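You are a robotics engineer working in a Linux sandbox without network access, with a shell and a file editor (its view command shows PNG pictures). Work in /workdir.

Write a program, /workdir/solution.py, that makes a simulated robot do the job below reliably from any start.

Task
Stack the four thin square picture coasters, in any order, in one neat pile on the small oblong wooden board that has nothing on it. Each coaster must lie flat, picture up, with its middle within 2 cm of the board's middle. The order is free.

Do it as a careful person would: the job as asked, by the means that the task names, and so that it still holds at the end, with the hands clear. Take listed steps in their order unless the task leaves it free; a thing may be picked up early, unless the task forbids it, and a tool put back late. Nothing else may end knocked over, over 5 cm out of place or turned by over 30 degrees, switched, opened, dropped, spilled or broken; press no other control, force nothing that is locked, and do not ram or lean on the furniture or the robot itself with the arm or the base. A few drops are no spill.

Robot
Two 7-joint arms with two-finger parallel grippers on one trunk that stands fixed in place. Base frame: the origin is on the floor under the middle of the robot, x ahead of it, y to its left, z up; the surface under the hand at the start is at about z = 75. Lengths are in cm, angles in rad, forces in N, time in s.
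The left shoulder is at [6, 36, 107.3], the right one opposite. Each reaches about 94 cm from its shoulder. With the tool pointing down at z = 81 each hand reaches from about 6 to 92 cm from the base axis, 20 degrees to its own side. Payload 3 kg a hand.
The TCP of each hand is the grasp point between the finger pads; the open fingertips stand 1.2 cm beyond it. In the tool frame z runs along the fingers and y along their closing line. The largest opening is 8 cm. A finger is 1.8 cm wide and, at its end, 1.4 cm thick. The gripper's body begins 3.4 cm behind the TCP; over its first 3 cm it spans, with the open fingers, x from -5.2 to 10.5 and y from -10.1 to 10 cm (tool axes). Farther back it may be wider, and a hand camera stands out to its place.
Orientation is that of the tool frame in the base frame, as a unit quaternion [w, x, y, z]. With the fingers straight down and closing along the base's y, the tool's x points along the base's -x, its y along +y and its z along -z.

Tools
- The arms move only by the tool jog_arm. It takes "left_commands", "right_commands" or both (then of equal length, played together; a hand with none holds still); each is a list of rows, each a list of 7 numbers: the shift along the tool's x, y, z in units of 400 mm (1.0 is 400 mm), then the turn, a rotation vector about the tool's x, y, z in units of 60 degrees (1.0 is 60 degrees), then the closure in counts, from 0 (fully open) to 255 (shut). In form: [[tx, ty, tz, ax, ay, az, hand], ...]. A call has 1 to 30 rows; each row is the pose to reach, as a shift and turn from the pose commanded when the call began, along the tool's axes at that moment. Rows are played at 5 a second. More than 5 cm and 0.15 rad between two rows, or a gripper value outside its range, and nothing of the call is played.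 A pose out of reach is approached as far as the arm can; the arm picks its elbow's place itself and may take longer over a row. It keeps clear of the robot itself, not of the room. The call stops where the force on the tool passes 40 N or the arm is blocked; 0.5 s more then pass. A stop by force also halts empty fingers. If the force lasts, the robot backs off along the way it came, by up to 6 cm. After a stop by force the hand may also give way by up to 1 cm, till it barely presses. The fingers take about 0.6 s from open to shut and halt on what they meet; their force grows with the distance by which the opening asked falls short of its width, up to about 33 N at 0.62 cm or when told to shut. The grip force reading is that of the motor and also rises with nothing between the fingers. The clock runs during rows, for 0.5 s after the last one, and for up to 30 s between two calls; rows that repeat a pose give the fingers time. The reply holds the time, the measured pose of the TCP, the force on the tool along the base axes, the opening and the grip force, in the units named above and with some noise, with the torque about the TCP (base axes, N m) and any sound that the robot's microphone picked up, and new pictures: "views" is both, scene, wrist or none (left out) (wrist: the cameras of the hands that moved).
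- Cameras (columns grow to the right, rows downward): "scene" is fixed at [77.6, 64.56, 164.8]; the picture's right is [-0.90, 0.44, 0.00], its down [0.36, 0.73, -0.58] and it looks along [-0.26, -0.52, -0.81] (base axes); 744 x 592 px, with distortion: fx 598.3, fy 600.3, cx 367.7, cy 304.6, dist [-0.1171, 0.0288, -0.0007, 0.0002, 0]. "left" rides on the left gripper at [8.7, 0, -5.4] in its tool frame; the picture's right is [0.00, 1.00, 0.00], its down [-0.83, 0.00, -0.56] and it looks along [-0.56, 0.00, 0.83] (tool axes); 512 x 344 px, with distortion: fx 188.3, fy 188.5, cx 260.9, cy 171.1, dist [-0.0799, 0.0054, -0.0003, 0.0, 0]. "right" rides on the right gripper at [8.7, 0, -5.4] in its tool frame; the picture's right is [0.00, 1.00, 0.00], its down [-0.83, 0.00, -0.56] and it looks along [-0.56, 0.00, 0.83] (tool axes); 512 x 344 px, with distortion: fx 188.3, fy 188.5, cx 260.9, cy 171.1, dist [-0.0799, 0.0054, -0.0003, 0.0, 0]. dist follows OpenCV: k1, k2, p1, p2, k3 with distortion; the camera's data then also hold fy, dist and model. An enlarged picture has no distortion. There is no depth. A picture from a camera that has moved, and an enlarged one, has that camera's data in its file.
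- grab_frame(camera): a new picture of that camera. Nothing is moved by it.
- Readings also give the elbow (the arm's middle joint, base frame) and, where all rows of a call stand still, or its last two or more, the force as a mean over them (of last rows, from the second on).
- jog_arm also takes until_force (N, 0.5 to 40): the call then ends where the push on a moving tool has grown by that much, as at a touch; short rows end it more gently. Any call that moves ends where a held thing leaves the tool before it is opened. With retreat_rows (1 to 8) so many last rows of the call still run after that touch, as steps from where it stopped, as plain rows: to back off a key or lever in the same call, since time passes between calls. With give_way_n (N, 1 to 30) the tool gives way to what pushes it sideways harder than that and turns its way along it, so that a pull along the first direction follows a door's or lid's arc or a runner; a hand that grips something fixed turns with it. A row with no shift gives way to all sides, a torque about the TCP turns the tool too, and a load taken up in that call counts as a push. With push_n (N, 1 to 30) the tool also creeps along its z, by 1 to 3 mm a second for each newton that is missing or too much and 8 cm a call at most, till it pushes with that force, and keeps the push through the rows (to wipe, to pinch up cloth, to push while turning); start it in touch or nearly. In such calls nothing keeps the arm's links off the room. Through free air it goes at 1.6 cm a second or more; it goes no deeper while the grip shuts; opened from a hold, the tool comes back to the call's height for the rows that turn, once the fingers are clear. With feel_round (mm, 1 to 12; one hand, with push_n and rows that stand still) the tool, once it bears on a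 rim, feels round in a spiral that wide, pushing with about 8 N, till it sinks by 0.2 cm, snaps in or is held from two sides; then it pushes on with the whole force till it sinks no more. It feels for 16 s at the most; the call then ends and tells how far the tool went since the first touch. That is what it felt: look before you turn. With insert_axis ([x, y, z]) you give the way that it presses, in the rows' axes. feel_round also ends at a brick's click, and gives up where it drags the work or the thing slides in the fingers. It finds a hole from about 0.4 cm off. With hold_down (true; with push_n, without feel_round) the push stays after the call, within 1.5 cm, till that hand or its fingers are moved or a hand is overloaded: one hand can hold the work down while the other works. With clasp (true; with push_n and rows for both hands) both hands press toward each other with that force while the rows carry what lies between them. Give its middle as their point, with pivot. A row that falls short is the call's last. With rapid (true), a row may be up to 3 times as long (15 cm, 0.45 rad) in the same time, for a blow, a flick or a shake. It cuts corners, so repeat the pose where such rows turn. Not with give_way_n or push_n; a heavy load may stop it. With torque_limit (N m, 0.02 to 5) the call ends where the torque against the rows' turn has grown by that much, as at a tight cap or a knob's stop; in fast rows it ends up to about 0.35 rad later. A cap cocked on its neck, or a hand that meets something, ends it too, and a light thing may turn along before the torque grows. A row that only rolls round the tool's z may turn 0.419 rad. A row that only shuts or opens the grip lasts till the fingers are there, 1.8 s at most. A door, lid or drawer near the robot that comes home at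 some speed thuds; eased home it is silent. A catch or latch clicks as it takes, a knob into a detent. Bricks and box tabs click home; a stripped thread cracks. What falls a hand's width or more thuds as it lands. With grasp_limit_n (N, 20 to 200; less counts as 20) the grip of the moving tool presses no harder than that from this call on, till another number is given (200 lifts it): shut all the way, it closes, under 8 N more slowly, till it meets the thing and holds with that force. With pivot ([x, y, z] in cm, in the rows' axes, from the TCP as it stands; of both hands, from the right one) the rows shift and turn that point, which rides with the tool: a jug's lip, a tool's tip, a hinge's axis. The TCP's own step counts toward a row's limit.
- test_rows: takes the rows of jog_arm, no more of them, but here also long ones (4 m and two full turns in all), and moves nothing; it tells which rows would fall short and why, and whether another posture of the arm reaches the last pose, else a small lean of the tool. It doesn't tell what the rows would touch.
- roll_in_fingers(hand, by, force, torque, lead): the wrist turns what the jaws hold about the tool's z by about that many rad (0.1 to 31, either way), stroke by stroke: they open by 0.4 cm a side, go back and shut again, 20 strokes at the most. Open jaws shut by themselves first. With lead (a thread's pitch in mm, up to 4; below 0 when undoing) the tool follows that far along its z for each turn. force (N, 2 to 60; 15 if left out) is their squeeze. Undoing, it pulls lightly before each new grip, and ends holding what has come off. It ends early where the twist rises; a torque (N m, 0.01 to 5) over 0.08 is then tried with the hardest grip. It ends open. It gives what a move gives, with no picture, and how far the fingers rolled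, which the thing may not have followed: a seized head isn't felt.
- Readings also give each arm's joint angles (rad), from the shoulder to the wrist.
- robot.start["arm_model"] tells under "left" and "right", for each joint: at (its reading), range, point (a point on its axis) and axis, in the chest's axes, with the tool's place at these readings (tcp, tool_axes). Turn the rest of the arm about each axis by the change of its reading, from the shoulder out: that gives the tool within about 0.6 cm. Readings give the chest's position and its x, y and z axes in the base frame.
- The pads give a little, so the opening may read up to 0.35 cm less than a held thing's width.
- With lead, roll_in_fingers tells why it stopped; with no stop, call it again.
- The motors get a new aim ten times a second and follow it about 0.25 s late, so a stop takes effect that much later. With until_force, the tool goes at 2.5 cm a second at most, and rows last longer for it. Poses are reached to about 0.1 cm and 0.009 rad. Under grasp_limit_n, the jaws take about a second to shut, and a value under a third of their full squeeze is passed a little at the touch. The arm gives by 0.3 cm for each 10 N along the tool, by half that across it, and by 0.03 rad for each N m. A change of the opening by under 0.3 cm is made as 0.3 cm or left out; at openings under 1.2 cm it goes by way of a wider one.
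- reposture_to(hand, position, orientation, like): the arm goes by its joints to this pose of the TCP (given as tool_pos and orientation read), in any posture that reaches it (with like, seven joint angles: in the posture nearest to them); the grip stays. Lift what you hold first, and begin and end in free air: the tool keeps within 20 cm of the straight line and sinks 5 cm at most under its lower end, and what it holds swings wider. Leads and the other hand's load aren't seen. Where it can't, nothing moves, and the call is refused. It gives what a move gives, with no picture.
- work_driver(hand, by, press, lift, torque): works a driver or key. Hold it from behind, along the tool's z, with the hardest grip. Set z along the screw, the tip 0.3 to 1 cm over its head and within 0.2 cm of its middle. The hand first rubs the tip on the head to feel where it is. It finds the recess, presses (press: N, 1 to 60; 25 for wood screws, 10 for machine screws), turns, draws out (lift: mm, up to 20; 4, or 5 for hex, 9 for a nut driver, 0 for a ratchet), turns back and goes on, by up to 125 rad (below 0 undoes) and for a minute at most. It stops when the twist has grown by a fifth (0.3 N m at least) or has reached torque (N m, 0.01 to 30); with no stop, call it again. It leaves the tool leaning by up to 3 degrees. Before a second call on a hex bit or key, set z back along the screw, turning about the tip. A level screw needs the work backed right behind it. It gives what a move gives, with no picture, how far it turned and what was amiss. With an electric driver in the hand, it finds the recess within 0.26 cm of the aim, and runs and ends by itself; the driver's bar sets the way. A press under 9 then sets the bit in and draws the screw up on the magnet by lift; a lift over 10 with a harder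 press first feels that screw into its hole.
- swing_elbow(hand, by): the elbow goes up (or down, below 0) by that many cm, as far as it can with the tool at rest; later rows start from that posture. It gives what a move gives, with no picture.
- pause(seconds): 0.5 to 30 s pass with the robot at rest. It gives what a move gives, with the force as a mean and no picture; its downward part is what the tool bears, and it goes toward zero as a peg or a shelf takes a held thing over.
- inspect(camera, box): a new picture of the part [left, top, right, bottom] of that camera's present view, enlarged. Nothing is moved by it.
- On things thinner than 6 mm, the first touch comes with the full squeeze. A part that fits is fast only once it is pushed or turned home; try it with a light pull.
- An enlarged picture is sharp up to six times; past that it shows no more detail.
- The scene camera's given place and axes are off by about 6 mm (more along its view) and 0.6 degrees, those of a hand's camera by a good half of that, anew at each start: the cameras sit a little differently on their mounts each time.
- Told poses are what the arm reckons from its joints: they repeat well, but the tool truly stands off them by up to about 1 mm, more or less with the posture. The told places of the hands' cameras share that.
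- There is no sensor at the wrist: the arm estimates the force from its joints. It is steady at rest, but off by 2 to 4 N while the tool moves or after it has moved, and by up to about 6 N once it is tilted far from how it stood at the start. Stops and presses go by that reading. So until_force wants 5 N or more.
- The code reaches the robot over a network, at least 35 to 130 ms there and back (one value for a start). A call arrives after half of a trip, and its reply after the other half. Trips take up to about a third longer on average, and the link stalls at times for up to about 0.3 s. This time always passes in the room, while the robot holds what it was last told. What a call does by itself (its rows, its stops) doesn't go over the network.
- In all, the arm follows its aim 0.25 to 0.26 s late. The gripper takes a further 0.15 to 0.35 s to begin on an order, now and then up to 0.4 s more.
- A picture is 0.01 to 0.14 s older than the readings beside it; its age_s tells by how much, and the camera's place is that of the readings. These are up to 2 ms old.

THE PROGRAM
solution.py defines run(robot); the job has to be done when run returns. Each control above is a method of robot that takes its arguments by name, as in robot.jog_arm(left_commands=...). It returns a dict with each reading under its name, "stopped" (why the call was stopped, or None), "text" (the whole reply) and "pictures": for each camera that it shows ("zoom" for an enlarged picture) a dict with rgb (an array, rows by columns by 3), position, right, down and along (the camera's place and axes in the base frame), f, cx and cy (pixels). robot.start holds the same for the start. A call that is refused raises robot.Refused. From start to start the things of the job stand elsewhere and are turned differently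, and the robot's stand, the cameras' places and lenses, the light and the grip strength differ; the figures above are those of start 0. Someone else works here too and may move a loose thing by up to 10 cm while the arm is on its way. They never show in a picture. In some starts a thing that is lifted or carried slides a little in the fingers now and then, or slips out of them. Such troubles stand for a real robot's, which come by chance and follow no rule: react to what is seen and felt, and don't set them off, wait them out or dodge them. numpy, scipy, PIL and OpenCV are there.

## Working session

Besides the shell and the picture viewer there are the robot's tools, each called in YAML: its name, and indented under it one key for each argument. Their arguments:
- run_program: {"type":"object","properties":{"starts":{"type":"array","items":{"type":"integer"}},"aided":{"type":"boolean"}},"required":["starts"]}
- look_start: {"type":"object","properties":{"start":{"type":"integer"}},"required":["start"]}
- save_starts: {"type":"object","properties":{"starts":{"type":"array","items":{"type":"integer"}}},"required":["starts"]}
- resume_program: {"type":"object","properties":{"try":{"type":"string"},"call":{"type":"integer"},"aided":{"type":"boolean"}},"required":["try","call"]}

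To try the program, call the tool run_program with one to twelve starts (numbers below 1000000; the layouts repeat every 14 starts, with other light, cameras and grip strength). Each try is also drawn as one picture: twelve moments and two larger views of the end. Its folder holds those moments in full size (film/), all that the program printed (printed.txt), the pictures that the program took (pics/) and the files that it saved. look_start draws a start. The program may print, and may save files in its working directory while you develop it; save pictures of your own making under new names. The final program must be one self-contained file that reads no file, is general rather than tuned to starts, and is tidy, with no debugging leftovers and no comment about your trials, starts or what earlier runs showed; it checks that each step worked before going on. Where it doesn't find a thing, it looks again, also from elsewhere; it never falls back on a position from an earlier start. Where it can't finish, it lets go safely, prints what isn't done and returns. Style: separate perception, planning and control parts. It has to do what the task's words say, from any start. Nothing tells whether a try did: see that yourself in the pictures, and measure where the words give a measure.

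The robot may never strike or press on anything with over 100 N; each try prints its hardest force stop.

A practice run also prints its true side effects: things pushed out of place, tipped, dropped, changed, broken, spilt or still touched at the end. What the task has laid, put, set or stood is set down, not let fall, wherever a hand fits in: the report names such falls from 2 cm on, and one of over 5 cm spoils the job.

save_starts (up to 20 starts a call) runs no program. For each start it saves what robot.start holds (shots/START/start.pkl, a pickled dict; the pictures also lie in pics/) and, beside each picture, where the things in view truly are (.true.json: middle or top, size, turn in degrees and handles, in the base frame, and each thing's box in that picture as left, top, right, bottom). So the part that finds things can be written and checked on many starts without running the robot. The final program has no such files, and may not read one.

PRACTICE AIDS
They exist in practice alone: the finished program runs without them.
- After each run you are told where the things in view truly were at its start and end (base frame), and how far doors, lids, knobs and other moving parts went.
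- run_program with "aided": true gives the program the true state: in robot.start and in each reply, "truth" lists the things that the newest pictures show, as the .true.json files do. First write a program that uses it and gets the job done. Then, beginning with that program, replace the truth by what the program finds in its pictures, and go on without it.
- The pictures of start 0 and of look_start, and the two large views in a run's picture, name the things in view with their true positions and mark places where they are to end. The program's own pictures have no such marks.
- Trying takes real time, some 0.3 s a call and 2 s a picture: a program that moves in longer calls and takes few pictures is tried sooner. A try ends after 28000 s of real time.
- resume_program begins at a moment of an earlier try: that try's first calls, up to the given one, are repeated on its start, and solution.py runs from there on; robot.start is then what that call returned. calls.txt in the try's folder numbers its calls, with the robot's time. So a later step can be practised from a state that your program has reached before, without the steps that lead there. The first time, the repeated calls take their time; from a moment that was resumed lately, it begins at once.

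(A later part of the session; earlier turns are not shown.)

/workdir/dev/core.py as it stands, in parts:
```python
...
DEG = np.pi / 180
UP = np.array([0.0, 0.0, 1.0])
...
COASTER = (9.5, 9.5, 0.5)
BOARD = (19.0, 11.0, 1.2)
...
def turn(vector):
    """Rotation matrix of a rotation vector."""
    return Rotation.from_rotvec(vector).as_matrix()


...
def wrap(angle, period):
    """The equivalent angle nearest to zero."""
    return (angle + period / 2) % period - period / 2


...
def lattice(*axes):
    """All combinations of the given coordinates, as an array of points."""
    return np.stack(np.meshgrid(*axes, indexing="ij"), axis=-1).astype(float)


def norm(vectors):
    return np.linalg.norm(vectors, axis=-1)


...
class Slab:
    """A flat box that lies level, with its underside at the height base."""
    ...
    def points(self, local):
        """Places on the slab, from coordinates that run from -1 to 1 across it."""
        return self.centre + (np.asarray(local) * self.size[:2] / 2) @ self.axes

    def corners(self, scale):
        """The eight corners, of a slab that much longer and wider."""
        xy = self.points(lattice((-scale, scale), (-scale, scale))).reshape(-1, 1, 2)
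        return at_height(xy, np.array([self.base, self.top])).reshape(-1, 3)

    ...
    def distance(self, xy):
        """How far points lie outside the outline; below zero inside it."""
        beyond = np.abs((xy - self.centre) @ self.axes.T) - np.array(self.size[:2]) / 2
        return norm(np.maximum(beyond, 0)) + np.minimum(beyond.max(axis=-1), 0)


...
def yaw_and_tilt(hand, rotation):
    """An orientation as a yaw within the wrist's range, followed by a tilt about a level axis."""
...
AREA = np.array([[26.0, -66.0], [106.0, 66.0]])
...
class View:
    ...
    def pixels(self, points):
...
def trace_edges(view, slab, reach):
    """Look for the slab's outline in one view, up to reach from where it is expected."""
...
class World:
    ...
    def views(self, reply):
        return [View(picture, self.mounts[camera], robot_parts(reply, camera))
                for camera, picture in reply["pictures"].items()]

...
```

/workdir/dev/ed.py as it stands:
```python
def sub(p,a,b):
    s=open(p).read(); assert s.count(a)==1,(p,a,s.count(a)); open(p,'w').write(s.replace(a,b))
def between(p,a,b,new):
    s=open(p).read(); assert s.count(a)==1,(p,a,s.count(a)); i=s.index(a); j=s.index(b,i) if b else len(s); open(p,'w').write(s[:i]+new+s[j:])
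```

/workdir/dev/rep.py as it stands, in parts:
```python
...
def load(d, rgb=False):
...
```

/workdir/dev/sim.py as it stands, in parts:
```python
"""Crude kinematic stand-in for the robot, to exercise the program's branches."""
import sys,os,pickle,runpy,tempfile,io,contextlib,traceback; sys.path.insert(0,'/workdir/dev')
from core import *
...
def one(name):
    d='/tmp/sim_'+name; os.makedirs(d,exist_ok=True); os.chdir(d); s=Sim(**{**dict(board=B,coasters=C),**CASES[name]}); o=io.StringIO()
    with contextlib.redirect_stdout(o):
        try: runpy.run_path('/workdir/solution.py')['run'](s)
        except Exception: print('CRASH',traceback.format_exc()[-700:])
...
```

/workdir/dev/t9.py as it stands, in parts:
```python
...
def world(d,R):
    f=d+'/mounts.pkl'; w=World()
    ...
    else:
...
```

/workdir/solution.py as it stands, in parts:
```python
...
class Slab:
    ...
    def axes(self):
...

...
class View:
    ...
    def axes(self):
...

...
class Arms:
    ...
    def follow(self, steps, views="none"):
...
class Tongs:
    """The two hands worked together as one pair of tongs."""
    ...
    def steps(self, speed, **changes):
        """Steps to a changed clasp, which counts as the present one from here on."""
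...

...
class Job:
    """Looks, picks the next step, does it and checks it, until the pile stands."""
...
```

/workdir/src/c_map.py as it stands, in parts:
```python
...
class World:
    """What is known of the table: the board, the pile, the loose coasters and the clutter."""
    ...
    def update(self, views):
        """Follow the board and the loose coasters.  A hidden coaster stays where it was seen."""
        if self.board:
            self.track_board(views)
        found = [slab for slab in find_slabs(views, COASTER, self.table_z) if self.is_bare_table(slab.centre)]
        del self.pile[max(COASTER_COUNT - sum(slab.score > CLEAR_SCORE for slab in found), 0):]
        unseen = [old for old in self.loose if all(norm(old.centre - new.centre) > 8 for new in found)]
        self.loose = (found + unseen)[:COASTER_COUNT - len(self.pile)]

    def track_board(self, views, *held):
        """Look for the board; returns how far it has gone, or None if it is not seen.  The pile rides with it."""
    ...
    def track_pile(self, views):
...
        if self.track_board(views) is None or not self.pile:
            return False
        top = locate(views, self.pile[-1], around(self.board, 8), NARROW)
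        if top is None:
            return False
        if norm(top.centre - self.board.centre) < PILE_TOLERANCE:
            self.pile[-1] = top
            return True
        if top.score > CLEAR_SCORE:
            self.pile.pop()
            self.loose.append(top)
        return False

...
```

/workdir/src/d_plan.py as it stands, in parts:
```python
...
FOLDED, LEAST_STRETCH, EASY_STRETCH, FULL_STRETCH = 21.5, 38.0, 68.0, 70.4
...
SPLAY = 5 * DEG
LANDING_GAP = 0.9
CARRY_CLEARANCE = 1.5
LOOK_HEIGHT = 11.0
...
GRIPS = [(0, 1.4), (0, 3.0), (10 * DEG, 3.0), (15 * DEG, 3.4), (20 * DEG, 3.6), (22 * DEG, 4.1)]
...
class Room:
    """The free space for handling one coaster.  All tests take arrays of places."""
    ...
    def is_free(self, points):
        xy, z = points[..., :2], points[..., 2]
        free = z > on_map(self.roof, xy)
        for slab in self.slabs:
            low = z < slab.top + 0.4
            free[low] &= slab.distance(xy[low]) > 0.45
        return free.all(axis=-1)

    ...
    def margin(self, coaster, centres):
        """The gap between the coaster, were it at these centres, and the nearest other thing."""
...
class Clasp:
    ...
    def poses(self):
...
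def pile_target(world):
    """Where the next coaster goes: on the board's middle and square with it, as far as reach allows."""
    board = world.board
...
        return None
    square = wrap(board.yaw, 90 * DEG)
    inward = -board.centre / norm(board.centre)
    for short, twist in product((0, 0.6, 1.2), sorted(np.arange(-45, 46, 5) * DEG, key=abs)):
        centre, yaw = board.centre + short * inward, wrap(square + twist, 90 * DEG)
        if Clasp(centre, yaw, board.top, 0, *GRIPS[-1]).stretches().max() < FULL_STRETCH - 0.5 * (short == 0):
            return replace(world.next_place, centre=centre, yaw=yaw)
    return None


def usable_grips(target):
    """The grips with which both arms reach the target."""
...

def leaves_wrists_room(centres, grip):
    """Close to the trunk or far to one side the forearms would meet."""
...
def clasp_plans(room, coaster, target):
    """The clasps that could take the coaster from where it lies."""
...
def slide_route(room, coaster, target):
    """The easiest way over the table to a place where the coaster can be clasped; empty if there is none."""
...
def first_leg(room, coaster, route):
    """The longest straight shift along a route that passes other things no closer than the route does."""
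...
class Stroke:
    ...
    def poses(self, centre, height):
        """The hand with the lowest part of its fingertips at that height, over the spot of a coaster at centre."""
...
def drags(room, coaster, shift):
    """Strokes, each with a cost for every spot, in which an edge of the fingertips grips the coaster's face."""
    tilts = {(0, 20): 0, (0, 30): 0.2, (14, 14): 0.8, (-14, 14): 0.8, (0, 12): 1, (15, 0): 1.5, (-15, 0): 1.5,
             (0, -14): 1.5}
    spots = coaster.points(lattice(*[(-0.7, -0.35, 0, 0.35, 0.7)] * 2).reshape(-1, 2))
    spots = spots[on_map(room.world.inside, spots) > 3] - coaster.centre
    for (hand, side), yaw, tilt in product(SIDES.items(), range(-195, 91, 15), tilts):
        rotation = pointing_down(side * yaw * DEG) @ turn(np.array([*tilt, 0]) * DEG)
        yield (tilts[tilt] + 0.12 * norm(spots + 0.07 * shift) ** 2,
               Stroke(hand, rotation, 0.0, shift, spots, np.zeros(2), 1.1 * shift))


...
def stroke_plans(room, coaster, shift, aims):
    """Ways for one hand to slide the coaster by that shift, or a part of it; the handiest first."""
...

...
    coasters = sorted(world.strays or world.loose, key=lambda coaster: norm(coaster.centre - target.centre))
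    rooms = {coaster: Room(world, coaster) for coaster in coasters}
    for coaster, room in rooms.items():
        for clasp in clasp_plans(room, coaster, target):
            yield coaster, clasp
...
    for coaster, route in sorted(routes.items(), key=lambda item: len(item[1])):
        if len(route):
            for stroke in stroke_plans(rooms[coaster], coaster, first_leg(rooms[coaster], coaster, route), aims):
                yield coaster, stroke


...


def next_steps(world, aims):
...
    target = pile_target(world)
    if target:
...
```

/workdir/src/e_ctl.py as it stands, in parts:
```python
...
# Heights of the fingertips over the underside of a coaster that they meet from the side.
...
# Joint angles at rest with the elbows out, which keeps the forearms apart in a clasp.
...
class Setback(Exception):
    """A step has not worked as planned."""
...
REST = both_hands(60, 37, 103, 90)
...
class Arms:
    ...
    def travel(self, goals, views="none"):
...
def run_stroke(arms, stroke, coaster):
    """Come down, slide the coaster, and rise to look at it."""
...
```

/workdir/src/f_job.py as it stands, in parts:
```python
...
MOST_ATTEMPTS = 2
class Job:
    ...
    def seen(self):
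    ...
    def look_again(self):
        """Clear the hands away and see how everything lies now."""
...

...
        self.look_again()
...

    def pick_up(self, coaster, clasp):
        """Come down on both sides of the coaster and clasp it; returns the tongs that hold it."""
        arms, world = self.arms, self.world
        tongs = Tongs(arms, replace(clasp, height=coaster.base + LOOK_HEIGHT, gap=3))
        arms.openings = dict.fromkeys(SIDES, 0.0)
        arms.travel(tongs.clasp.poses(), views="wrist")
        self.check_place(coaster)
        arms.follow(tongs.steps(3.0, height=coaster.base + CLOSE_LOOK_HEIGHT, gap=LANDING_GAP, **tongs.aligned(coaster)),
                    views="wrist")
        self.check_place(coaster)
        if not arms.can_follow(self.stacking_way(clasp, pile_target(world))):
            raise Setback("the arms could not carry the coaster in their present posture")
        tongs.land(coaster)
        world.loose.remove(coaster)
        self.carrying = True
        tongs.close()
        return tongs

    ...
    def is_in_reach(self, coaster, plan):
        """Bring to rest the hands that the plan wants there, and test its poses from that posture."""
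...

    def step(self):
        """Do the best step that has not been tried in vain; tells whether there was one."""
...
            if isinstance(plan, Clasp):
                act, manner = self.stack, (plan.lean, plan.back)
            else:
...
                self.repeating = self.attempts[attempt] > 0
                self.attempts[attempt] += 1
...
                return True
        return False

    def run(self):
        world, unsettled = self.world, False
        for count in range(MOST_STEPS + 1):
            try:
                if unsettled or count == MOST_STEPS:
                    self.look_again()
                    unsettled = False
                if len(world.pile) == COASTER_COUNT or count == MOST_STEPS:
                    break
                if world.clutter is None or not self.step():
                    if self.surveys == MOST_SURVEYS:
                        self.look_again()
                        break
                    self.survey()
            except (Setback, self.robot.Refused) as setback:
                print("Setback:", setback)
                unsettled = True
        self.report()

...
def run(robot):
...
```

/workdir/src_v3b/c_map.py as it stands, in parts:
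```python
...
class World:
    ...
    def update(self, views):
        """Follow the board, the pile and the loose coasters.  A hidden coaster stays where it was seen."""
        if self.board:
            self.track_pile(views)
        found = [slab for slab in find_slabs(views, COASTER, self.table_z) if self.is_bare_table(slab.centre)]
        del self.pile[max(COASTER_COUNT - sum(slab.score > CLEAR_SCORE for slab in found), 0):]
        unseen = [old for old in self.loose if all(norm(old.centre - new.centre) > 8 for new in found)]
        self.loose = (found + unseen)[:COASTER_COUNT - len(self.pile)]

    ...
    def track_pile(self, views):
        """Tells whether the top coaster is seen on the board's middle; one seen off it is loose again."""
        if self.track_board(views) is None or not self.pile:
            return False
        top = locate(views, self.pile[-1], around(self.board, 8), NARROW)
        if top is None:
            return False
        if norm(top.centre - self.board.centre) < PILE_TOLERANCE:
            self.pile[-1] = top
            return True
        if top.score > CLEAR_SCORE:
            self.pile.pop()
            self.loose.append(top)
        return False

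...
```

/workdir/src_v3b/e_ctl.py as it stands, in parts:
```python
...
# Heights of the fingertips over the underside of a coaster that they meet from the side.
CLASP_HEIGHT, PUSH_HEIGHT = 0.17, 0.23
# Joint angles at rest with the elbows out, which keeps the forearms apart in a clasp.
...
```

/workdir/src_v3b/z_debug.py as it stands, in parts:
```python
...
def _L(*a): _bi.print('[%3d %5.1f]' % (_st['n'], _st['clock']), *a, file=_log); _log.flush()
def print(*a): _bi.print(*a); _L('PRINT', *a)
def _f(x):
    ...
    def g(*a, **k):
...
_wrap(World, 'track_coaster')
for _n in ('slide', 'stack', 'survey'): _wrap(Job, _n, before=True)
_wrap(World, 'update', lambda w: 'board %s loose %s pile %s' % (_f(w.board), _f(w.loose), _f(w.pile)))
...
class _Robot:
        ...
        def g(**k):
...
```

```bash
cd /workdir && export OMP_NUM_THREADS=1 && diff <(cat src/[a-f]_*.py) dev/core.py && rm -rf src_v3b && cp -r src src_v3b && cat > /tmp/e3.py <<'EOF'
import sys; sys.path.insert(0,'/workdir/dev')
from ed import *
C='/workdir/src/c_map.py'; D='/workdir/src/d_plan.py'; E='/workdir/src/e_ctl.py'; F='/workdir/src/f_job.py'; B='/workdir/src/b_see.py'
sub(E,'CLASP_HEIGHT, PUSH_HEIGHT = 0.17, 0.23','CLASP_HEIGHT, PUSH_HEIGHT = 0.12, 0.23')
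# the pile is judged from close views only
sub(C,'''        """Follow the board, the pile and the loose coasters.  A hidden coaster stays where it was seen."""
        if self.board:
            self.track_pile(views)''','''        """Follow the board and the loose coasters.  A hidden coaster stays where it was seen."""
        if self.board:
            self.track_board(views)''')
sub(C,'''        """Tells whether the top coaster is seen on the board's middle; one seen off it is loose again."""''',
'''        """Tells whether close views show the top coaster on the board's middle; one off it is loose again."""''')
# planning
between(D,'def next_steps',None,'''def coaster_steps(world, target, aims):
    """Clasps and strokes for the coasters.  Strays go first, and only by clasp: a stroke would shear the pile."""
    coasters = sorted(world.strays or world.loose, key=lambda coaster: norm(coaster.centre - target.centre))
    rooms = {coaster: Room(world, coaster) for coaster in coasters}
    for coaster, room in rooms.items():
        for clasp in clasp_plans(room, coaster, target):
            yield coaster, clasp
    routes = {coaster: slide_route(room, coaster, target) for coaster, room in rooms.items() if not world.strays}
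    for coaster, route in sorted(routes.items(), key=lambda item: len(item[1])):
        if len(route):
            for stroke in stroke_plans(rooms[coaster], coaster, first_leg(rooms[coaster], coaster, route), aims):
                yield coaster, stroke


def board_steps(world, aims):
    """Strokes that bring the board a little nearer to where both hands can get at it."""
    board, room = world.board, Room(world, world.board)
    inward = HANDY_PLACE - board.centre
    for angle in (0, 35 * DEG, -35 * DEG):
        shift = turn(angle * UP)[:2, :2] @ inward * 3 / norm(inward)
        if room.margin(board, board.centre + shift) > 0.3:
            for stroke in stroke_plans(room, board, shift, aims):
                yield board, stroke


def next_steps(world, aims):
    """Slabs, each with a clasp or a stroke for it; the most useful step first."""
    target = pile_target(world)
    if target:
        yield from coaster_steps(world, target, aims)
    elif world.board:
        yield from board_steps(world, aims)
''')
sub(D,'SPLAY = 5 * DEG\n','HANDY_PLACE = np.array([60.0, 0.0])\nSPLAY = 5 * DEG\n')
sub(D,'''    board = world.board
    if board is None:
        return None
    square''','''    board = world.board
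    if board is None or not leaves_wrists_room(board.centre, GRIPS[0]):
        return None
    square''')
sub(F,'''    def pick_up(self''','''    def fetch_board(self, board, stroke):
        """Slide the board toward the hands, after it has been moved out of their reach."""
        self.arms.openings[stroke.hand] = stroke.opening
        self.arms.travel(stroke.poses(board.centre, board.base + LOOK_HEIGHT))
        run_stroke(self.arms, stroke, board)
        self.look_again()
        if self.world.board is board:
            raise Setback("the board has not come nearer")

    def pick_up(self''')
between(F,'    def step(self)','    def run(self)','''    def step(self):
        """Do the best step that has not been tried in vain; tells whether there was one."""
        for slab, plan in next_steps(self.world, self.arms.aims):
            if isinstance(plan, Clasp):
                act, manner = self.stack, (plan.lean, plan.back)
            else:
                act = self.fetch_board if slab is self.world.board else self.slide
                manner = plan.hand, plan.opening, *np.rint(2 * plan.rotation[:, 0])
            attempt = len(self.world.pile), *np.rint(slab.centre / 3), manner
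            if self.attempts[attempt] < MOST_ATTEMPTS and self.is_in_reach(slab, plan):
                self.repeating = self.attempts[attempt] > 0
                self.attempts[attempt] += 1
                act(slab, plan)
                return True
        return False

''')
EOF
python3 /tmp/e3.py && sh dev/build.sh && cat > dev/t21.py <<'EOF'
import sys; sys.path.insert(0,'/workdir/dev')
from core import *
np.set_printoptions(precision=1,suppress=True)
rng=np.random.default_rng(0)
# where is the board out of reach, and is there a stroke for it?
for x0,y0,a0 in [(82.4,-5.8,-11),(79.6,-6.6,10),(83.8,3.8,-37),(84.9,.3,15),(71.2,12,0),(73.6,-3.1,3),(52.7,12.9,132),(51.9,1.9,-2)]:
    out=no=nogrip=short=0
    for k in range(40):
        t=rng.uniform(0,6.28); c=np.array([x0,y0])+rng.uniform(6,10)*np.array([np.cos(t),np.sin(t)])
        w=World(); w.board=Slab(BOARD,c,a0*DEG,75.); g=lattice(*[np.arange(l,h+1) for l,h in AREA.T]); w.inside=g[...,0]-36; w.clutter=np.zeros(g.shape[:2])
        for _ in range(k%4): w.pile.append(w.next_place)
        T=pile_target(w)
        if T is None:
            out+=1; no+=next(next_steps(w,REST),None) is None
        else:
            nogrip+=not usable_grips(T); short+=norm(T.centre-c)>.1 or abs(wrap(T.yaw-a0*DEG,np.pi/2))>.01
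    print((x0,y0),'out',out,'no stroke',no,'no grip',nogrip,'compromise',short)
EOF
python3 dev/t21.py; python3 dev/sim.py plain boardfar
```

```text
1329 dev/core.py
(82.4, -5.8) out 11 no stroke 9 no grip 0 compromise 4
(79.6, -6.6) out 10 no stroke 9 no grip 0 compromise 8
(83.8, 3.8) out 17 no stroke 15 no grip 0 compromise 5
(84.9, 0.3) out 18 no stroke 13 no grip 0 compromise 4
(71.2, 12) out 0 no stroke 0 no grip 0 compromise 0
(73.6, -3.1) out 0 no stroke 0 no grip 0 compromise 0
(52.7, 12.9) out 0 no stroke 0 no grip 0 compromise 0
(51.9, 1.9) out 0 no stroke 0 no grip 0 compromise 0
plain: OK calls 51 | 4 of 4 coasters are stacked on the board. | 
boardfar: OK calls 73 | SB: the board is not seen where it was | 4 of 4 coasters are stacked on the board. | 
```

```bash
cd /workdir && export OMP_NUM_THREADS=1 && cat > dev/t22.py <<'EOF'
import sys; sys.path.insert(0,'/workdir/dev')
from core import *
np.set_printoptions(precision=1,suppress=True)
for c,a in [((89,0),15),((92,0),15),((94,3),15),((88,-10),-11),((90,8),-37)]:
  for n in (0,1,3):
    w=World(); w.board=Slab(BOARD,np.array(c,float),a*DEG,75.); g=lattice(*[np.arange(l,h+1) for l,h in AREA.T]); w.inside=g[...,0]-36; w.clutter=np.zeros(g.shape[:2])
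    for _ in range(n): w.pile.append(w.next_place)
    s=next(next_steps(w,REST),None)
    print(c,n,pile_target(w) is None,Room(w,w.board).margin(w.board,w.board.centre), s and (s[1].hand,yaw_and_tilt(s[1].hand,s[1].rotation)/DEG,s[1].spot,s[1].opening))
EOF
python3 dev/t22.py
```

```text
(89, 0) 0 False 79.62257748298549 None
(89, 0) 1 False -4.750000000000004 None
(89, 0) 3 False -4.750000000000004 None
(92, 0) 0 True 81.73451516749222 None
(92, 0) 1 True -4.750000000000004 None
(92, 0) 3 True -4.750000000000004 None
(94, 3) 0 True 85.2670273047588 None
(94, 3) 1 True -4.750000000000004 None
(94, 3) 3 True -4.750000000000004 None
(88, -10) 0 True 73.24957912338628 ('right', array([180.,  -0., -30.]), array([-0.4, -1.9]), 0.0)
(88, -10) 1 True -4.750000000000002 None
(88, -10) 3 True -4.750000000000002 None
(90, 8) 0 True 91.41753080449618 ('left', array([-195. ,   -7.8,  -29. ]), array([-2.7,  2. ]), 0.0)
(90, 8) 1 True -4.749999999999997 None
(90, 8) 3 True -4.749999999999997 None
```

```bash
cd /workdir && export OMP_NUM_THREADS=1 && cat > /tmp/e4.py <<'EOF'
import sys; sys.path.insert(0,'/workdir/dev')
from ed import *
D='/workdir/src/d_plan.py'
sub(D,'''        for slab in self.slabs:
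            gaps += [slab.distance(rim), shape.distance(slab.points(ring) - centres[..., None, :])]''','''        for slab in self.slabs:
            if slab.base < coaster.top - 0.1:
                gaps += [slab.distance(rim), shape.distance(slab.points(ring) - centres[..., None, :])]''')
sub(D,'''             (0, -14): 1.5}
    spots = coaster.points(lattice(*[(-0.7, -0.35, 0, 0.35, 0.7)] * 2).reshape(-1, 2))
''','''             (0, -14): 1.5, (0, 40): 3}
    spots = coaster.points(lattice(*[np.linspace(-1, 1, 5) * (1 - 2.85 / length) for length in coaster.size[:2]]))
''')
EOF
python3 /tmp/e4.py && sh dev/build.sh && python3 dev/t22.py && python3 dev/t21.py | head -4
```

```text
1330 dev/core.py
(89, 0) 0 False 79.62257748298549 None
(89, 0) 1 False 79.62257748298549 None
(89, 0) 3 False 79.62257748298549 None
(92, 0) 0 True 81.73451516749222 ('right', array([195. ,   7.8, -29. ]), array([-7.8, -2.1]), 0.0)
(92, 0) 1 True 81.73451516749222 ('right', array([195. ,   7.8, -29. ]), array([-7.8, -2.1]), 0.0)
(92, 0) 3 True 81.73451516749222 ('right', array([195. ,   7.8, -29. ]), array([-7.8, -2.1]), 0.0)
(94, 3) 0 True 85.2670273047588 ('left', array([-195. ,   -7.8,  -29. ]), array([-8.9,  1.8]), 0.0)
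(94, 3) 1 True 85.2670273047588 ('left', array([-195. ,   -7.8,  -29. ]), array([-8.9,  1.8]), 0.0)
(94, 3) 3 True 85.2670273047588 ('left', array([-195. ,   -7.8,  -29. ]), array([-8.9,  1.8]), 0.0)
(88, -10) 0 True 73.24957912338628 ('right', array([180.,  -0., -30.]), array([-0.4, -2. ]), 0.0)
(88, -10) 1 True 73.24957912338628 ('right', array([150., -15., -26.]), array([-7.9,  1.5]), 0.0)
(88, -10) 3 True 73.24957912338628 ('right', array([150., -15., -26.]), array([-7.9,  1.5]), 0.0)
(90, 8) 0 True 91.41753080449618 ('left', array([-180.,    0.,  -30.]), array([-3.2,  2.4]), 0.0)
(90, 8) 1 True 91.41753080449618 ('left', array([-165. ,    7.8,  -29. ]), array([-6.4,  4.9]), 0.0)
(90, 8) 3 True 91.41753080449618 ('left', array([-165. ,    7.8,  -29. ]), array([-6.4,  4.9]), 0.0)
(82.4, -5.8) out 11 no stroke 0 no grip 0 compromise 4
(79.6, -6.6) out 10 no stroke 0 no grip 0 compromise 8
(83.8, 3.8) out 17 no stroke 0 no grip 0 compromise 5
(84.9, 0.3) out 18 no stroke 0 no grip 0 compromise 4
```

```bash
cd /workdir && export OMP_NUM_THREADS=1 && python3 - <<'EOF'
import sys; sys.path.insert(0,'/workdir/dev')
from ed import *
D='/workdir/src/d_plan.py'
if '(0, 40): 3' in open(D).read(): sub(D,'(0, -14): 1.5, (0, 40): 3}','(0, -14): 1.5}')
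EOF
sh dev/build.sh && python3 dev/t21.py | head -4
cat > dev/hack.py <<'EOF'


# ---- development only: make states that exercise the recovery ----
_H = {'done': False}
_stack = Job.stack; _release = Tongs.release; _init = Job.__init__
def _i(self, robot): _init(self, robot); _H['job'] = self
Job.__init__ = _i
def _s(self, coaster, clasp):
    _stack(self, coaster, clasp); w = self.world
    if not _H['done'] and w.board.centre[0] > 83 and len(w.pile) == 2:
        _H['done'] = True
        for _ in range(3):
            for stroke in stroke_plans(Room(w, w.board), w.board, 3.5 * w.board.axes[0] * np.sign(w.board.axes[0][0]), self.arms.aims):
                if self.is_in_reach(w.board, stroke):
                    _L('HACK', _f(stroke))
                    try: self.fetch_board(w.board, stroke)
                    except Setback as e: _L('hack setback', e); self.look_again()
                    break
            if pile_target(w) is None: break
        _L('HACK END', _f(w.board), _f(pile_target(w)))
Job.stack = _s
def _r(self):
    w = _H['job'].world
    if not _H['done'] and w.board.centre[0] < 83 and len(w.pile) == (1 if w.board.centre[0] < 70 else 2):
        _H['done'] = True; _L('HACK offset'); h = self.clasp.height
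        self.arms.follow(self.steps(0.5, height=h + 0.6) + self.steps(1.0, centre=self.clasp.centre - 2.5 * np.cross(self.clasp.leftward, UP)[:2]) + self.steps(0.3, height=h))
    _release(self)
Tongs.release = _r
EOF
sed -i "s/for _n in ('slide', 'stack', 'survey')/for _n in ('slide', 'stack', 'survey', 'fetch_board')/" src/z_debug.py; sh dev/build.sh; cat dev/hack.py >> solution.py; python3 dev/sim.py plain
```

```text
1330 dev/core.py
(82.4, -5.8) out 11 no stroke 0 no grip 0 compromise 4
(79.6, -6.6) out 10 no stroke 0 no grip 0 compromise 8
(83.8, 3.8) out 17 no stroke 0 no grip 0 compromise 5
(84.9, 0.3) out 18 no stroke 2 no grip 0 compromise 4
1330 dev/core.py
plain: NOT DONE calls 52 | SB: the coaster is not seen on the middle of the board | SB: the coaster is not seen on the middle of the board | SB: the coaster is not seen on the middle of the board | 4 of 4 coasters are stacked on the board. | 
```

run_program:
  starts: [107,106,110,105]

```text
start 107: the program ran to its end; ended at 264 s after 79 calls; force stops 0; side effects: none; picture: runs/019_start107/film.png
truly, at the start (base frame, cm): coaster middle [83.6, -28.1, 75.2], turned -79.0 degrees; fruit board middle [84.9, 0.3, 75.6], turned 15.0 degrees; coaster middle [48.2, 22.3, 75.2], turned -31.0 degrees; coaster middle [60.7, -43.5, 75.2], turned 29.0 degrees; coaster middle [64.1, -1.7, 75.2], turned 6.0 degrees; table sponge middle [73.5, -42.0, 76.7]; orange middle [83.3, 42.1, 79.2], turned 134.0 degrees; apple middle [77.2, 49.5, 78.9], turned 132.0 degrees; lid middle [87.0, -39.0, 84.9], turned -100.0 degrees; speckled bowl middle [83.2, 47.5, 79.1], turned 90.0 degrees; damson jam jar middle [87.0, -39.0, 80.1], turned -100.0 degrees; clementine middle [87.9,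 47.0, 78.2], turned 129.0 degrees
truly, at the end (base frame, cm): coaster middle [85.0, 0.2, 77.4], turned -74.0 degrees; fruit board middle [84.9, 0.3, 75.6], turned 15.0 degrees; coaster middle [85.0, 0.2, 76.9], turned 17.0 degrees; coaster middle [85.0, 0.1, 77.9], turned 15.0 degrees; coaster middle [85.0, 0.2, 76.4], turned 16.0 degrees; table sponge middle [73.5, -42.0, 76.7]; apple middle [77.2, 49.5, 78.9], turned 132.0 degrees; lid middle [87.0, -39.0, 84.9], turned -100.0 degrees; orange middle [83.3, 42.1, 79.2], turned 134.0 degrees; speckled bowl middle [83.2, 47.5, 79.1], turned 90.0 degrees; damson jam jar middle [87.0, -39.0, 80.1], turned -100.0 degrees; clementine middle [87.9, 47.0, 78.2], turned 129.0 degrees; cream jug middle [77.6, -62.2, 81.0], turned 150.0 degrees; lemon middle [87.8, 53.6, 78.5], turned 124.0 degrees; shell dish middle [89.0, -51.0, 76.5], turned 90.0 degrees
4 of 4 coasters are stacked on the board.

start 106: the program ran to its end; ended at 242 s after 75 calls; force stops 0; side effects: none; picture: runs/019_start106/film.png
truly, at the start (base frame, cm): coaster middle [41.8, -41.6, 75.2], turned -70.0 degrees; fruit board middle [83.8, 3.8, 75.6], turned 143.0 degrees; coaster middle [45.4, 38.4, 75.2], turned -139.0 degrees; coaster middle [66.7, -14.7, 75.2], turned -22.0 degrees; coaster middle [47.9, 22.6, 75.2], turned 142.0 degrees; table sponge middle [68.5, -37.0, 76.7]; lid middle [82.0, -34.0, 84.9], turned -100.0 degrees; orange middle [78.4, 47.1, 79.2], turned 134.0 degrees; damson jam jar middle [82.0, -34.0, 80.1], turned -100.0 degrees; apple middle [72.2, 54.4, 78.9], turned 132.0 degrees; speckled bowl middle [78.2, 52.5, 79.1], turned 90.0 degrees; clementine middle [82.9, 51.9, 78.2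], turned 129.0 degrees; lemon middle [82.8, 58.6, 78.5], turned 124.0 degrees; shell dish middle [84.0, -46.0, 76.5], turned 90.0 degrees; walnut middle [96.2, -32.7, 76.3], turned -17.0 degrees; cream jug middle [72.6, -57.2, 81.0], turned 150.0 degrees
truly, at the end (base frame, cm): coaster middle [83.9, 3.6, 77.9], turned -127.0 degrees; fruit board middle [83.8, 3.8, 75.6], turned 143.0 degrees; coaster middle [83.9, 3.5, 77.4], turned 143.0 degrees; coaster middle [83.7, 3.6, 76.4], turned -37.0 degrees; coaster middle [83.9, 3.7, 76.9], turned 145.0 degrees; table sponge middle [68.5, -37.0, 76.7]; lid middle [82.0, -34.0, 84.9], turned -100.0 degrees; orange middle [78.4, 47.1, 79.2], turned 134.0 degrees; apple middle [72.2, 54.4, 78.9], turned 132.0 degrees; damson jam jar middle [82.0, -34.0, 80.1], turned -100.0 degrees; cream jug middle [72.6, -57.2, 81.0], turned 150.0 degrees; speckled bowl middle [78.2, 52.5, 79.1], turned 90.0 degrees; clementine middle [82.9, 51.9, 78.2], turned 129.0 degrees; shell dish middle [84.0, -46.0, 76.5], turned 90.0 degrees; lemon middle [82.8, 58.6, 78.5], turned 124.0 degrees; walnut middle [95.3, -43.0, 76.3], turned -117.0 degrees
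4 of 4 coasters are stacked on the board.

start 110: the program ran to its end; ended at 209 s after 74 calls; force stops 0; side effects: none; picture: runs/019_start110/film.png
truly, at the start (base frame, cm): coaster middle [50.5, -32.3, 75.2], turned 107.0 degrees; fruit board middle [65.9, -0.3, 75.6], turned -7.0 degrees; coaster middle [46.3, 17.8, 75.2], turned -106.0 degrees; coaster middle [60.2, -17.1, 75.2], turned 79.0 degrees; coaster middle [66.4, 20.2, 75.2], turned -39.0 degrees; table sponge middle [73.5, -37.0, 76.7]; lid middle [87.0, -34.0, 84.9], turned -100.0 degrees; damson jam jar middle [87.0, -34.0, 80.1], turned -100.0 degrees; cream jug middle [77.6, -57.2, 81.0], turned 150.0 degrees; shell dish middle [89.0, -46.0, 76.5], turned 90.0 degrees; orange middle [83.4, 47.1, 79.2], turned 134.0 degrees
truly, at the end (base frame, cm): coaster middle [65.9, -0.3, 77.9], turned 84.0 degrees; fruit board middle [65.9, -0.3, 75.6], turned -7.0 degrees; coaster middle [65.9, -0.3, 77.4], turned -98.0 degrees; coaster middle [66.1, -0.3, 76.4], turned 84.0 degrees; coaster middle [65.8, -0.3, 76.9], turned -9.0 degrees; table sponge middle [73.5, -37.0, 76.7]; lid middle [87.0, -34.0, 84.9], turned -100.0 degrees; apple middle [77.2, 54.4, 78.9], turned 132.0 degrees; orange middle [83.4, 47.1, 79.2], turned 134.0 degrees; damson jam jar middle [87.0, -34.0, 80.1], turned -100.0 degrees; cream jug middle [77.6, -57.2, 81.0], turned 150.0 degrees; speckled bowl middle [83.2, 52.5, 79.1], turned 90.0 degrees; clementine middle [87.9, 51.9, 78.2], turned 129.0 degrees; shell dish middle [89.0, -46.0, 76.5], turned 90.0 degrees
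Setback: the coaster is not seen on the middle of the board
4 of 4 coasters are stacked on the board.

start 105: the program ran to its end; ended at 400 s after 114 calls; force stops 0; side effects: none; picture: runs/019_start105/film.png
truly, at the start (base frame, cm): coaster middle [56.4, -13.0, 75.2], turned 3.0 degrees; fruit board middle [73.6, -3.1, 75.6], turned 3.0 degrees; coaster middle [60.3, 17.8, 75.2], turned -59.0 degrees; coaster middle [77.5, -17.1, 75.2], turned -171.0 degrees; coaster middle [83.1, 26.0, 75.2], turned -36.0 degrees; table sponge middle [78.5, -37.0, 76.7]; lid middle [92.0, -34.0, 84.9], turned -100.0 degrees; damson jam jar middle [92.0, -34.0, 80.1], turned -100.0 degrees
truly, at the end (base frame, cm): coaster middle [73.6, -3.3, 76.4], turned 3.0 degrees; fruit board middle [73.6, -3.1, 75.6], turned 3.0 degrees; coaster middle [73.6, -3.7, 76.9], turned -87.0 degrees; coaster middle [71.1, -4.0, 77.4], turned -176.0 degrees; coaster middle [73.7, -3.8, 77.9], turned 3.0 degrees; table sponge middle [78.5, -37.0, 76.7]; lid middle [92.0, -34.0, 84.9], turned -100.0 degrees; apple middle [82.2, 54.4, 78.9], turned 132.0 degrees; orange middle [88.4, 47.1, 79.2], turned 134.0 degrees; cream jug middle [82.6, -57.2, 81.0], turned 150.0 degrees; damson jam jar middle [92.0, -34.0, 80.1], turned -100.0 degrees; speckled bowl middle [88.2, 52.5, 79.1], turned 90.0 degrees; clementine middle [92.9, 51.9, 78.2], turned 129.0 degrees; shell dish middle [94.0, -46.0, 76.5], turned 90.0 degrees
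Setback: the coaster is not seen on the middle of the board
Setback: a coaster is not seen where it is expected
Setback: a coaster is not seen where it is expected
Setback: a coaster is not seen where it is expected
3 of 4 coasters are stacked on the board.
Not done: the coaster at x = 43, y = 65.
```

```bash
cd /workdir && grep -h HACK runs/019_start10[67]/log.txt | cut -c1-200; grep -v "track_" runs/019_start110/log.txt | grep -A14 "HACK" | sed 's/\[9.50 9.50 0.50\]//; s/ z75.00//g' | cut -c1-200;  echo; grep -v "track_" runs/019_start105/log.txt | grep -A200 "HACK" | grep -v "locate.*S(\[73.[0-9]* *-3.[0-9 ]*\] [0-9] z75" | sed 's/\[9.50 9.50 0.50\]//; s/ z75.00//g' | cut -c1-230 | head -60
```

```text
[ 36 122.6] HACK END S([83.8   3.67] -37 z75.00 s0.93) S([83.8   3.67] -37 z77.20 s0.93)
[ 37 123.3] HACK END S([85.    0.06] 15 z75.00 s0.95) S([85.    0.06] 15 z77.20 s0.95)
[ 27  86.1] HACK offset
[ 29  91.9]   locate 2 views S([65.96 -0.32] -7 s0.99)    -> S([65.91 -0.52] -8 s0.97) 
[ 29  91.9]   find_slabs 2 views  76.70   -> [S([63.49  0.12] -7 z76.70 s0.95)] 
[ 29  91.9]   locate 2 views S([65.96 -0.32] -7 z76.70 s0.99)   -> S([63.49  0.12] -7 z76.70 s0.95) 
[ 29  91.9]   stack raised the coaster is not seen on the middle of the board 
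[ 29  91.9] PRINT Setback: the coaster is not seen on the middle of the board
[ 30  95.4]   locate 3 views S([65.96 -0.32] -7 s0.99)    -> S([66.02 -0.3 ] -7 s0.96) 
[ 30  95.4]   find_slabs 3 views  75.00 -> [S([46.52 17.9 ] -16 s0.98) S([ 50.52 -32.25] 17 s0.98)] 
[ 30  95.4]   update 3 views -> None board S([65.96 -0.32] -7 s0.99) loose [S([46.52 17.9 ] -16 s0.98) S([ 50.52 -32.25] 17 s0.98) S([63.49  0.12] -7 z76.70 s0.95)] pile [S([66.03 -0.43] -7 z76.20 s0.
[ 31  95.4] STACK S([63.49  0.12] -7 z76.70 s0.95) Clasp([63.49  0.12] -7 lean 0 back 1.4)
[ 32 100.3]   locate 2 views S([63.49  0.12] -7 z76.70 s0.95)    -> S([63.49  0.13] -6 z76.70 s0.95) 
[ 33 101.7]   locate 2 views S([63.49  0.13] -6 z76.70 s0.95)    -> S([63.46 -0.  ] -6 z76.70 s0.95) 
[ 35 104.3]   land S([63.46 -0.  ] -6 z76.70 s0.95) -> None lag [ 0.03 -0.03 -0.01] [ 0.01  0.   -0.04]
[ 36 106.3]   close  -> None lag [ 0.08  0.39 -0.04] [ 0.07 -0.38 -0.02]
[ 38 109.7]   carry S([65.96 -0.32] -7 z76.70 s0.99) 78.20 -> None lag [ 0.13  0.36 -0.02] [ 0.17 -0.37 -0.07]

[ 45 140.4] HACK offset
[ 47 146.0]   find_slabs 2 views  77.20   -> [S([71.22 -3.57] 4 z77.20 s0.97)] 
[ 47 146.0]   locate 2 views S([73.72 -3.1 ] 3 z77.20 s0.99)   -> S([71.22 -3.57] 4 z77.20 s0.97) 
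[ 47 146.0]   stack raised the coaster is not seen on the middle of the board 
[ 47 146.0] PRINT Setback: the coaster is not seen on the middle of the board
[ 48 149.7]   find_slabs 3 views  75.00 -> [S([83.3  26.23] -36 s0.98) S([42.57 65.62] -13 s0.81)] 
[ 48 149.7]   update 3 views -> None board S([73.72 -3.1 ] 3 s0.99) loose [S([83.3  26.23] -36 s0.98) S([42.57 65.62] -13 s0.81)] pile [S([73.7  -3.33] 4 z76.20 s0.95) S([73.61 -3.03] 3 z76.70 s0.97)]
[ 49 149.7] SLIDE S([83.3  26.23] -36 s0.98) Drag(left [-150.     15.    -25.98] spot [ 1.34 -0.98] shift [-12. -10.])
[ 50 156.0]   locate 1 views S([83.3  26.23] -36 s0.98)    -> S([83.09 25.88] -36 s0.94) 
[ 51 157.4]   locate 1 views S([83.09 25.88] -36 s0.98)    -> S([83.05 25.91] -36 s0.94) 
[ 55 177.6]   locate 1 views S([71.05 15.91] -36 s0.98)    -> S([70.52 15.31] -36 s0.94) 
[ 58 183.4] STACK S([70.52 15.31] -36 s0.98) Clasp([70.52 15.31] -36 lean 0 back 1.4)
[ 59 188.7]   find_slabs 2 views  75.00   -> [S([70.45 15.29] -36 s0.86)] 
[ 59 188.7]   locate 2 views S([70.52 15.31] -36 s0.98)    -> S([70.45 15.29] -36 s0.86) 
[ 60 190.2]   find_slabs 2 views  75.00   -> [S([70.45 15.24] -36 s0.74)] 
[ 60 190.2]   locate 2 views S([70.45 15.29] -36 s0.98)    -> S([70.44 15.24] -37 s0.70) 
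[ 62 193.0]   land S([70.44 15.24] -37 s0.98) -> None lag [ 0.02 -0.04 -0.03] [-0.06  0.07 -0.01]
[ 63 195.0]   close  -> None lag [0.19 0.41 0.04] [-0.15 -0.17 -0.03]
[ 65 202.6]   carry S([73.72 -3.1 ] 3 z77.20 s0.99) 78.70 -> None lag [0.15 0.38 0.19] [ 0.12 -0.26  0.21]
[ 66 205.8]   locate 2 views S([73.72 -3.1 ] 3 z77.20 s0.99)   -> S([73.63 -2.86] 4 z77.20 s0.95) 
[ 67 209.4]   find_slabs 3 views  75.00 -> [S([42.6  63.85] -12 s0.78)] 
[ 67 209.4]   update 3 views -> None board S([73.72 -3.1 ] 3 s0.99) loose [S([42.6  63.85] -12 s0.78)] pile [S([73.7  -3.33] 4 z76.20 s0.95) S([73.61 -3.03] 3 z76.70 s0.97) S([73.63 -2.86] 4 z77.20 s0.95)]
[ 68 209.4] SLIDE S([42.6  63.85] -12 s0.78) Push(left [-87.63   0.    -0.  ] spot [0. 0.] shift [  9.03 -28.61])
[ 69 214.5]   find_slabs 1 views  75.00   -> [] 
[ 69 214.5]   locate 1 views S([42.6  63.85] -12 s0.78)    -> None 
[ 69 214.5]   slide raised a coaster is not seen where it is expected 
[ 69 214.5] PRINT Setback: a coaster is not seen where it is expected
[ 70 218.4]   find_slabs 3 views  75.00 -> [S([42.57 65.5 ] -15 s0.81)] 
[ 70 218.4]   update 3 views -> None board S([73.72 -3.1 ] 3 s0.99) loose [S([42.57 65.5 ] -15 s0.81)] pile [S([73.7  -3.33] 4 z76.20 s0.95) S([73.61 -3.03] 3 z76.70 s0.97) S([73.63 -2.86] 4 z77.20 s0.95)]
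[ 71 218.4] SLIDE S([42.57 65.5 ] -15 s0.81) Push(left [-85.07   0.    -0.  ] spot [0. 0.] shift [  8.62 -28.73])
[ 72 223.4]   find_slabs 1 views  75.00   -> [] 
[ 72 223.4]   locate 1 views S([42.57 65.5 ] -15 s0.81)    -> None 
[ 72 223.4]   slide raised a coaster is not seen where it is expected 
[ 72 223.4] PRINT Setback: a coaster is not seen where it is expected
[ 73 227.3]   find_slabs 3 views  75.00 -> [S([42.56 65.59] -13 s0.85)] 
[ 73 227.3]   update 3 views -> None board S([73.72 -3.1 ] 3 s0.99) loose [S([42.56 65.59] -13 s0.85)] pile [S([73.7  -3.33] 4 z76.20 s0.95) S([73.61 -3.03] 3 z76.70 s0.97) S([73.63 -2.86] 4 z77.20 s0.95)]
[ 74 227.3] SLIDE S([42.56 65.59] -13 s0.85) Push(left [-88.45   0.    -0.  ] spot [0. 0.] shift [  8.62 -28.73])
[ 75 232.3]   find_slabs 1 views  75.00   -> [] 
[ 75 232.3]   locate 1 views S([42.56 65.59] -13 s0.85)    -> None 
[ 76 233.7]   find_slabs 1 views  75.00   -> [] 
[ 76 233.7]   locate 1 views S([42.56 65.59] -13 s0.85)    -> None 
[ 80 251.9]   find_slabs 1 views  75.00   -> [] 
[ 80 251.9]   locate 1 views S([51.18 36.86] -13 s0.85)    -> None 
[ 81 251.9] SLIDE S([51.18 36.86] -13 s0.85) Push(left [-80.64   0.    -0.  ] spot [0. 0.] shift [  4. -11.])
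[ 82 254.5]   find_slabs 1 views  75.00   -> [] 
[ 82 254.5]   locate 1 views S([51.18 36.86] -13 s0.85)    -> None 
[ 82 254.5]   slide raised a coaster is not seen where it is expected 
[ 82 254.5] PRINT Setback: a coaster is not seen where it is expected
[ 83 257.0]   find_slabs 3 views  75.00 -> [S([42.57 65.62] -12 s0.80)] 
[ 83 257.0]   update 3 views -> None board S([73.72 -3.1 ] 3 s0.99) loose [S([42.57 65.62] -12 s0.80)] pile [S([73.7  -3.33] 4 z76.20 s0.95) S([73.61 -3.03] 3 z76.70 s0.97) S([73.63 -2.86] 4 z77.20 s0.95)]
[ 83 257.0] SURVEY 
[ 87 276.9]   find_slabs 10 views  75.00 -> [] 
[ 87 276.9]   update 10 views -> None board S([73.72 -3.1 ] 3 s0.99) loose [] pile [S([73.7  -3.33] 4 z76.20 s0.95) S([73.61 -3.03] 3 z76.70 s0.97) S([73.63 -2.86] 4 z77.20 s0.95)]
[ 93 301.8]   find_slabs 21 views  75.00 -> [] 
[ 93 301.8]   update 21 views -> None board S([73.72 -3.1 ] 3 s0.99) loose [] pile [S([73.7  -3.33] 4 z76.20 s0.95) S([73.61 -3.03] 3 z76.70 s0.97) S([73.63 -2.86] 4 z77.20 s0.95)]
[ 93 301.8] SURVEY 
[ 97 324.2]   find_slabs 10 views  75.00 -> [] 
[ 97 324.2]   update 10 views -> None board S([73.72 -3.1 ] 3 s0.99) loose [] pile [S([73.7  -3.33] 4 z76.20 s0.95) S([73.61 -3.03] 3 z76.70 s0.97) S([73.63 -2.86] 4 z77.20 s0.95)]
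[103 349.2]   find_slabs 21 views  75.00 -> [] 
[103 349.2]   update 21 views -> None board S([73.72 -3.1 ] 3 s0.99) loose [] pile [S([73.7  -3.33] 4 z76.20 s0.95) S([73.61 -3.03] 3 z76.70 s0.97) S([73.63 -2.86] 4 z77.20 s0.95)]
```

```bash
cd /workdir && export OMP_NUM_THREADS=1 && cat dev/rep.py | head -30; cat > dev/t23.py <<'EOF'
import sys; sys.path.insert(0,'/workdir/dev')
import re,glob,numpy as np
# detections on the table in distant views: phantoms against true coasters
for f in sorted(glob.glob('/workdir/runs/01[789]_start*/log.txt')):
    ph={}; lo=[]
    for l in open(f):
        m=re.search(r'find_slabs (\d+) views \[9.50 9.50 0.50\] 7\d.\d\d -> (.*)',l)
        b=re.search(r'board S\(\[ *(\S+) +(\S+?) *\]',l)
        if b: B=np.array([float(b[1]),float(b[2])])
        if m and m[1]=='3':
            for x,y,s in re.findall(r'S\(\[ *(\S+) +(\S+?) *\] \S+ z\S+ s(\S+?)\)',m[2]):
                x,y,s=float(x),float(y),float(s)
                if np.hypot(x-B[0],y-B[1])<9: continue
                if s<.9: k=(round(x/4)*4,round(y/4)*4); ph[k]=max(ph.get(k,0),s)
    if ph: print(f[14:27],ph)
EOF
python3 dev/t23.py; ls runs/019_start105/pics | grep scene.png | tr '\n' ' '
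```

```text
import pickle, sys, numpy as np, json, cv2, os
np.set_printoptions(precision=2, suppress=True, linewidth=220)
def load(d, rgb=False):
    out={}
    with open(d+'/replies.pkl','rb') as f:
        while True:
            try: n,r=pickle.load(f)
            except EOFError: break
            out[n]=r
    import glob
    nums=sorted({os.path.basename(f).split('_')[0] for f in glob.glob(d+'/pics/*.png')},key=int)
    for num,r in zip(nums,[r for r in out.values() if r['pictures']]):
        for cam,p in r['pictures'].items():
            p['file']=f'{d}/pics/{num}_{cam}.png'
            if rgb: p['rgb']=cv2.imread(p['file'])[...,::-1]
    return out
if __name__=='__main__':
    R=load(sys.argv[1])
    for n in map(int,sys.argv[3:]):
        r=R[n]; h=sys.argv[2]
        print(n,r['clock'],'p',np.array(r[h+'_tool_pos']),'F',np.array(r[h+'_ft_force']),'M',np.array(r[h+'_moment']),'w',r[h+'_grip_width'],r[h+'_finger_force'],'J',np.array(r[h+'_joint angles']), (r['stopped'] or '')[:20])
017_start102/ {(60, -28): 0.89}
018_start103/ {(80, -64): 0.88}
018_start105/ {(44, 64): 0.84}
018_start108/ {(80, -60): 0.75, (80, -56): 0.74}
018_start109/ {(76, -60): 0.78}
018_start112/ {(84, -64): 0.84}
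018_start121/ {(84, -28): 0.84}
019_start105/ {(44, 64): 0.85}
000_scene.png 005_scene.png 024_scene.png 026_scene.png 037_scene.png 039_scene.png 060_scene.png 063_scene.png 084_scene.png 086_scene.png 089_scene.png 092_scene.png 103_scene.png 108_scene.png 115_scene.png 120_scene.png 127_scene.png 131_scene.png 138_scene.png 139_scene.png 
```

```bash
cd /workdir && export OMP_NUM_THREADS=1 && cat > dev/t24.py <<'EOF'
import sys; sys.path.insert(0,'/workdir/dev')
from core import *
from rep import load
from PIL import Image
rows=[]
for d,n,c,a in [('019_start105',48,(42.57,65.6),-13)]:
    R=load('/workdir/runs/'+d,True); w=World(); V=w.views(R[n]); s=Slab(COASTER,np.array(c),a*DEG,75.); ims=[]
    for v,(k,p) in zip(V,R[n]['pictures'].items()):
        im=np.ascontiguousarray(p['rgb']).copy(); im[v.unhidden<.5]//=2
        px=v.pixels(s.corners(1)); cv2.polylines(im,[cv2.convexHull(px.astype(np.int32))],True,(255,0,0),1)
        e=trace_edges(v,s,.7); print(k,len(e.side),np.bincount(e.side,minlength=4))
        ims.append(cv2.resize(im,(500,int(500*im.shape[0]/im.shape[1])))[:335])
    rows.append(np.hstack(ims))
Image.fromarray(np.vstack(rows)).save('/tmp/a.png')
EOF
python3 dev/t24.py; grep -h "find_slabs 3 views.*75.00 ->" runs/018_start103/log.txt | cut -c50-220
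```

```text
scene 48 [12 12 12 12]
right 0 [0 0 0 0]
left 0 [0 0 0 0]
 75.00 -> [S([87.13  6.  ] 28 z75.00 s0.98) S([ 63.47 -27.44] -21 z75.00 s0.98) S([ 86.59 -17.87] -14 z75.00 s0.95) S([ 78.68 -64.68] -16 z75.00 s0.88)] 
 75.00 -> [S([87.15  6.  ] 28 z75.00 s0.98) S([ 86.59 -17.87] -13 z75.00 s0.95) S([ 78.69 -64.67] -16 z75.00 s0.88)] 
 75.00 -> [S([ 86.59 -17.87] -14 z75.00 s0.95) S([ 78.68 -64.68] -16 z75.00 s0.88)] 
 75.00 -> [S([ 78.69 -64.68] -16 z75.00 s0.88)] 
```

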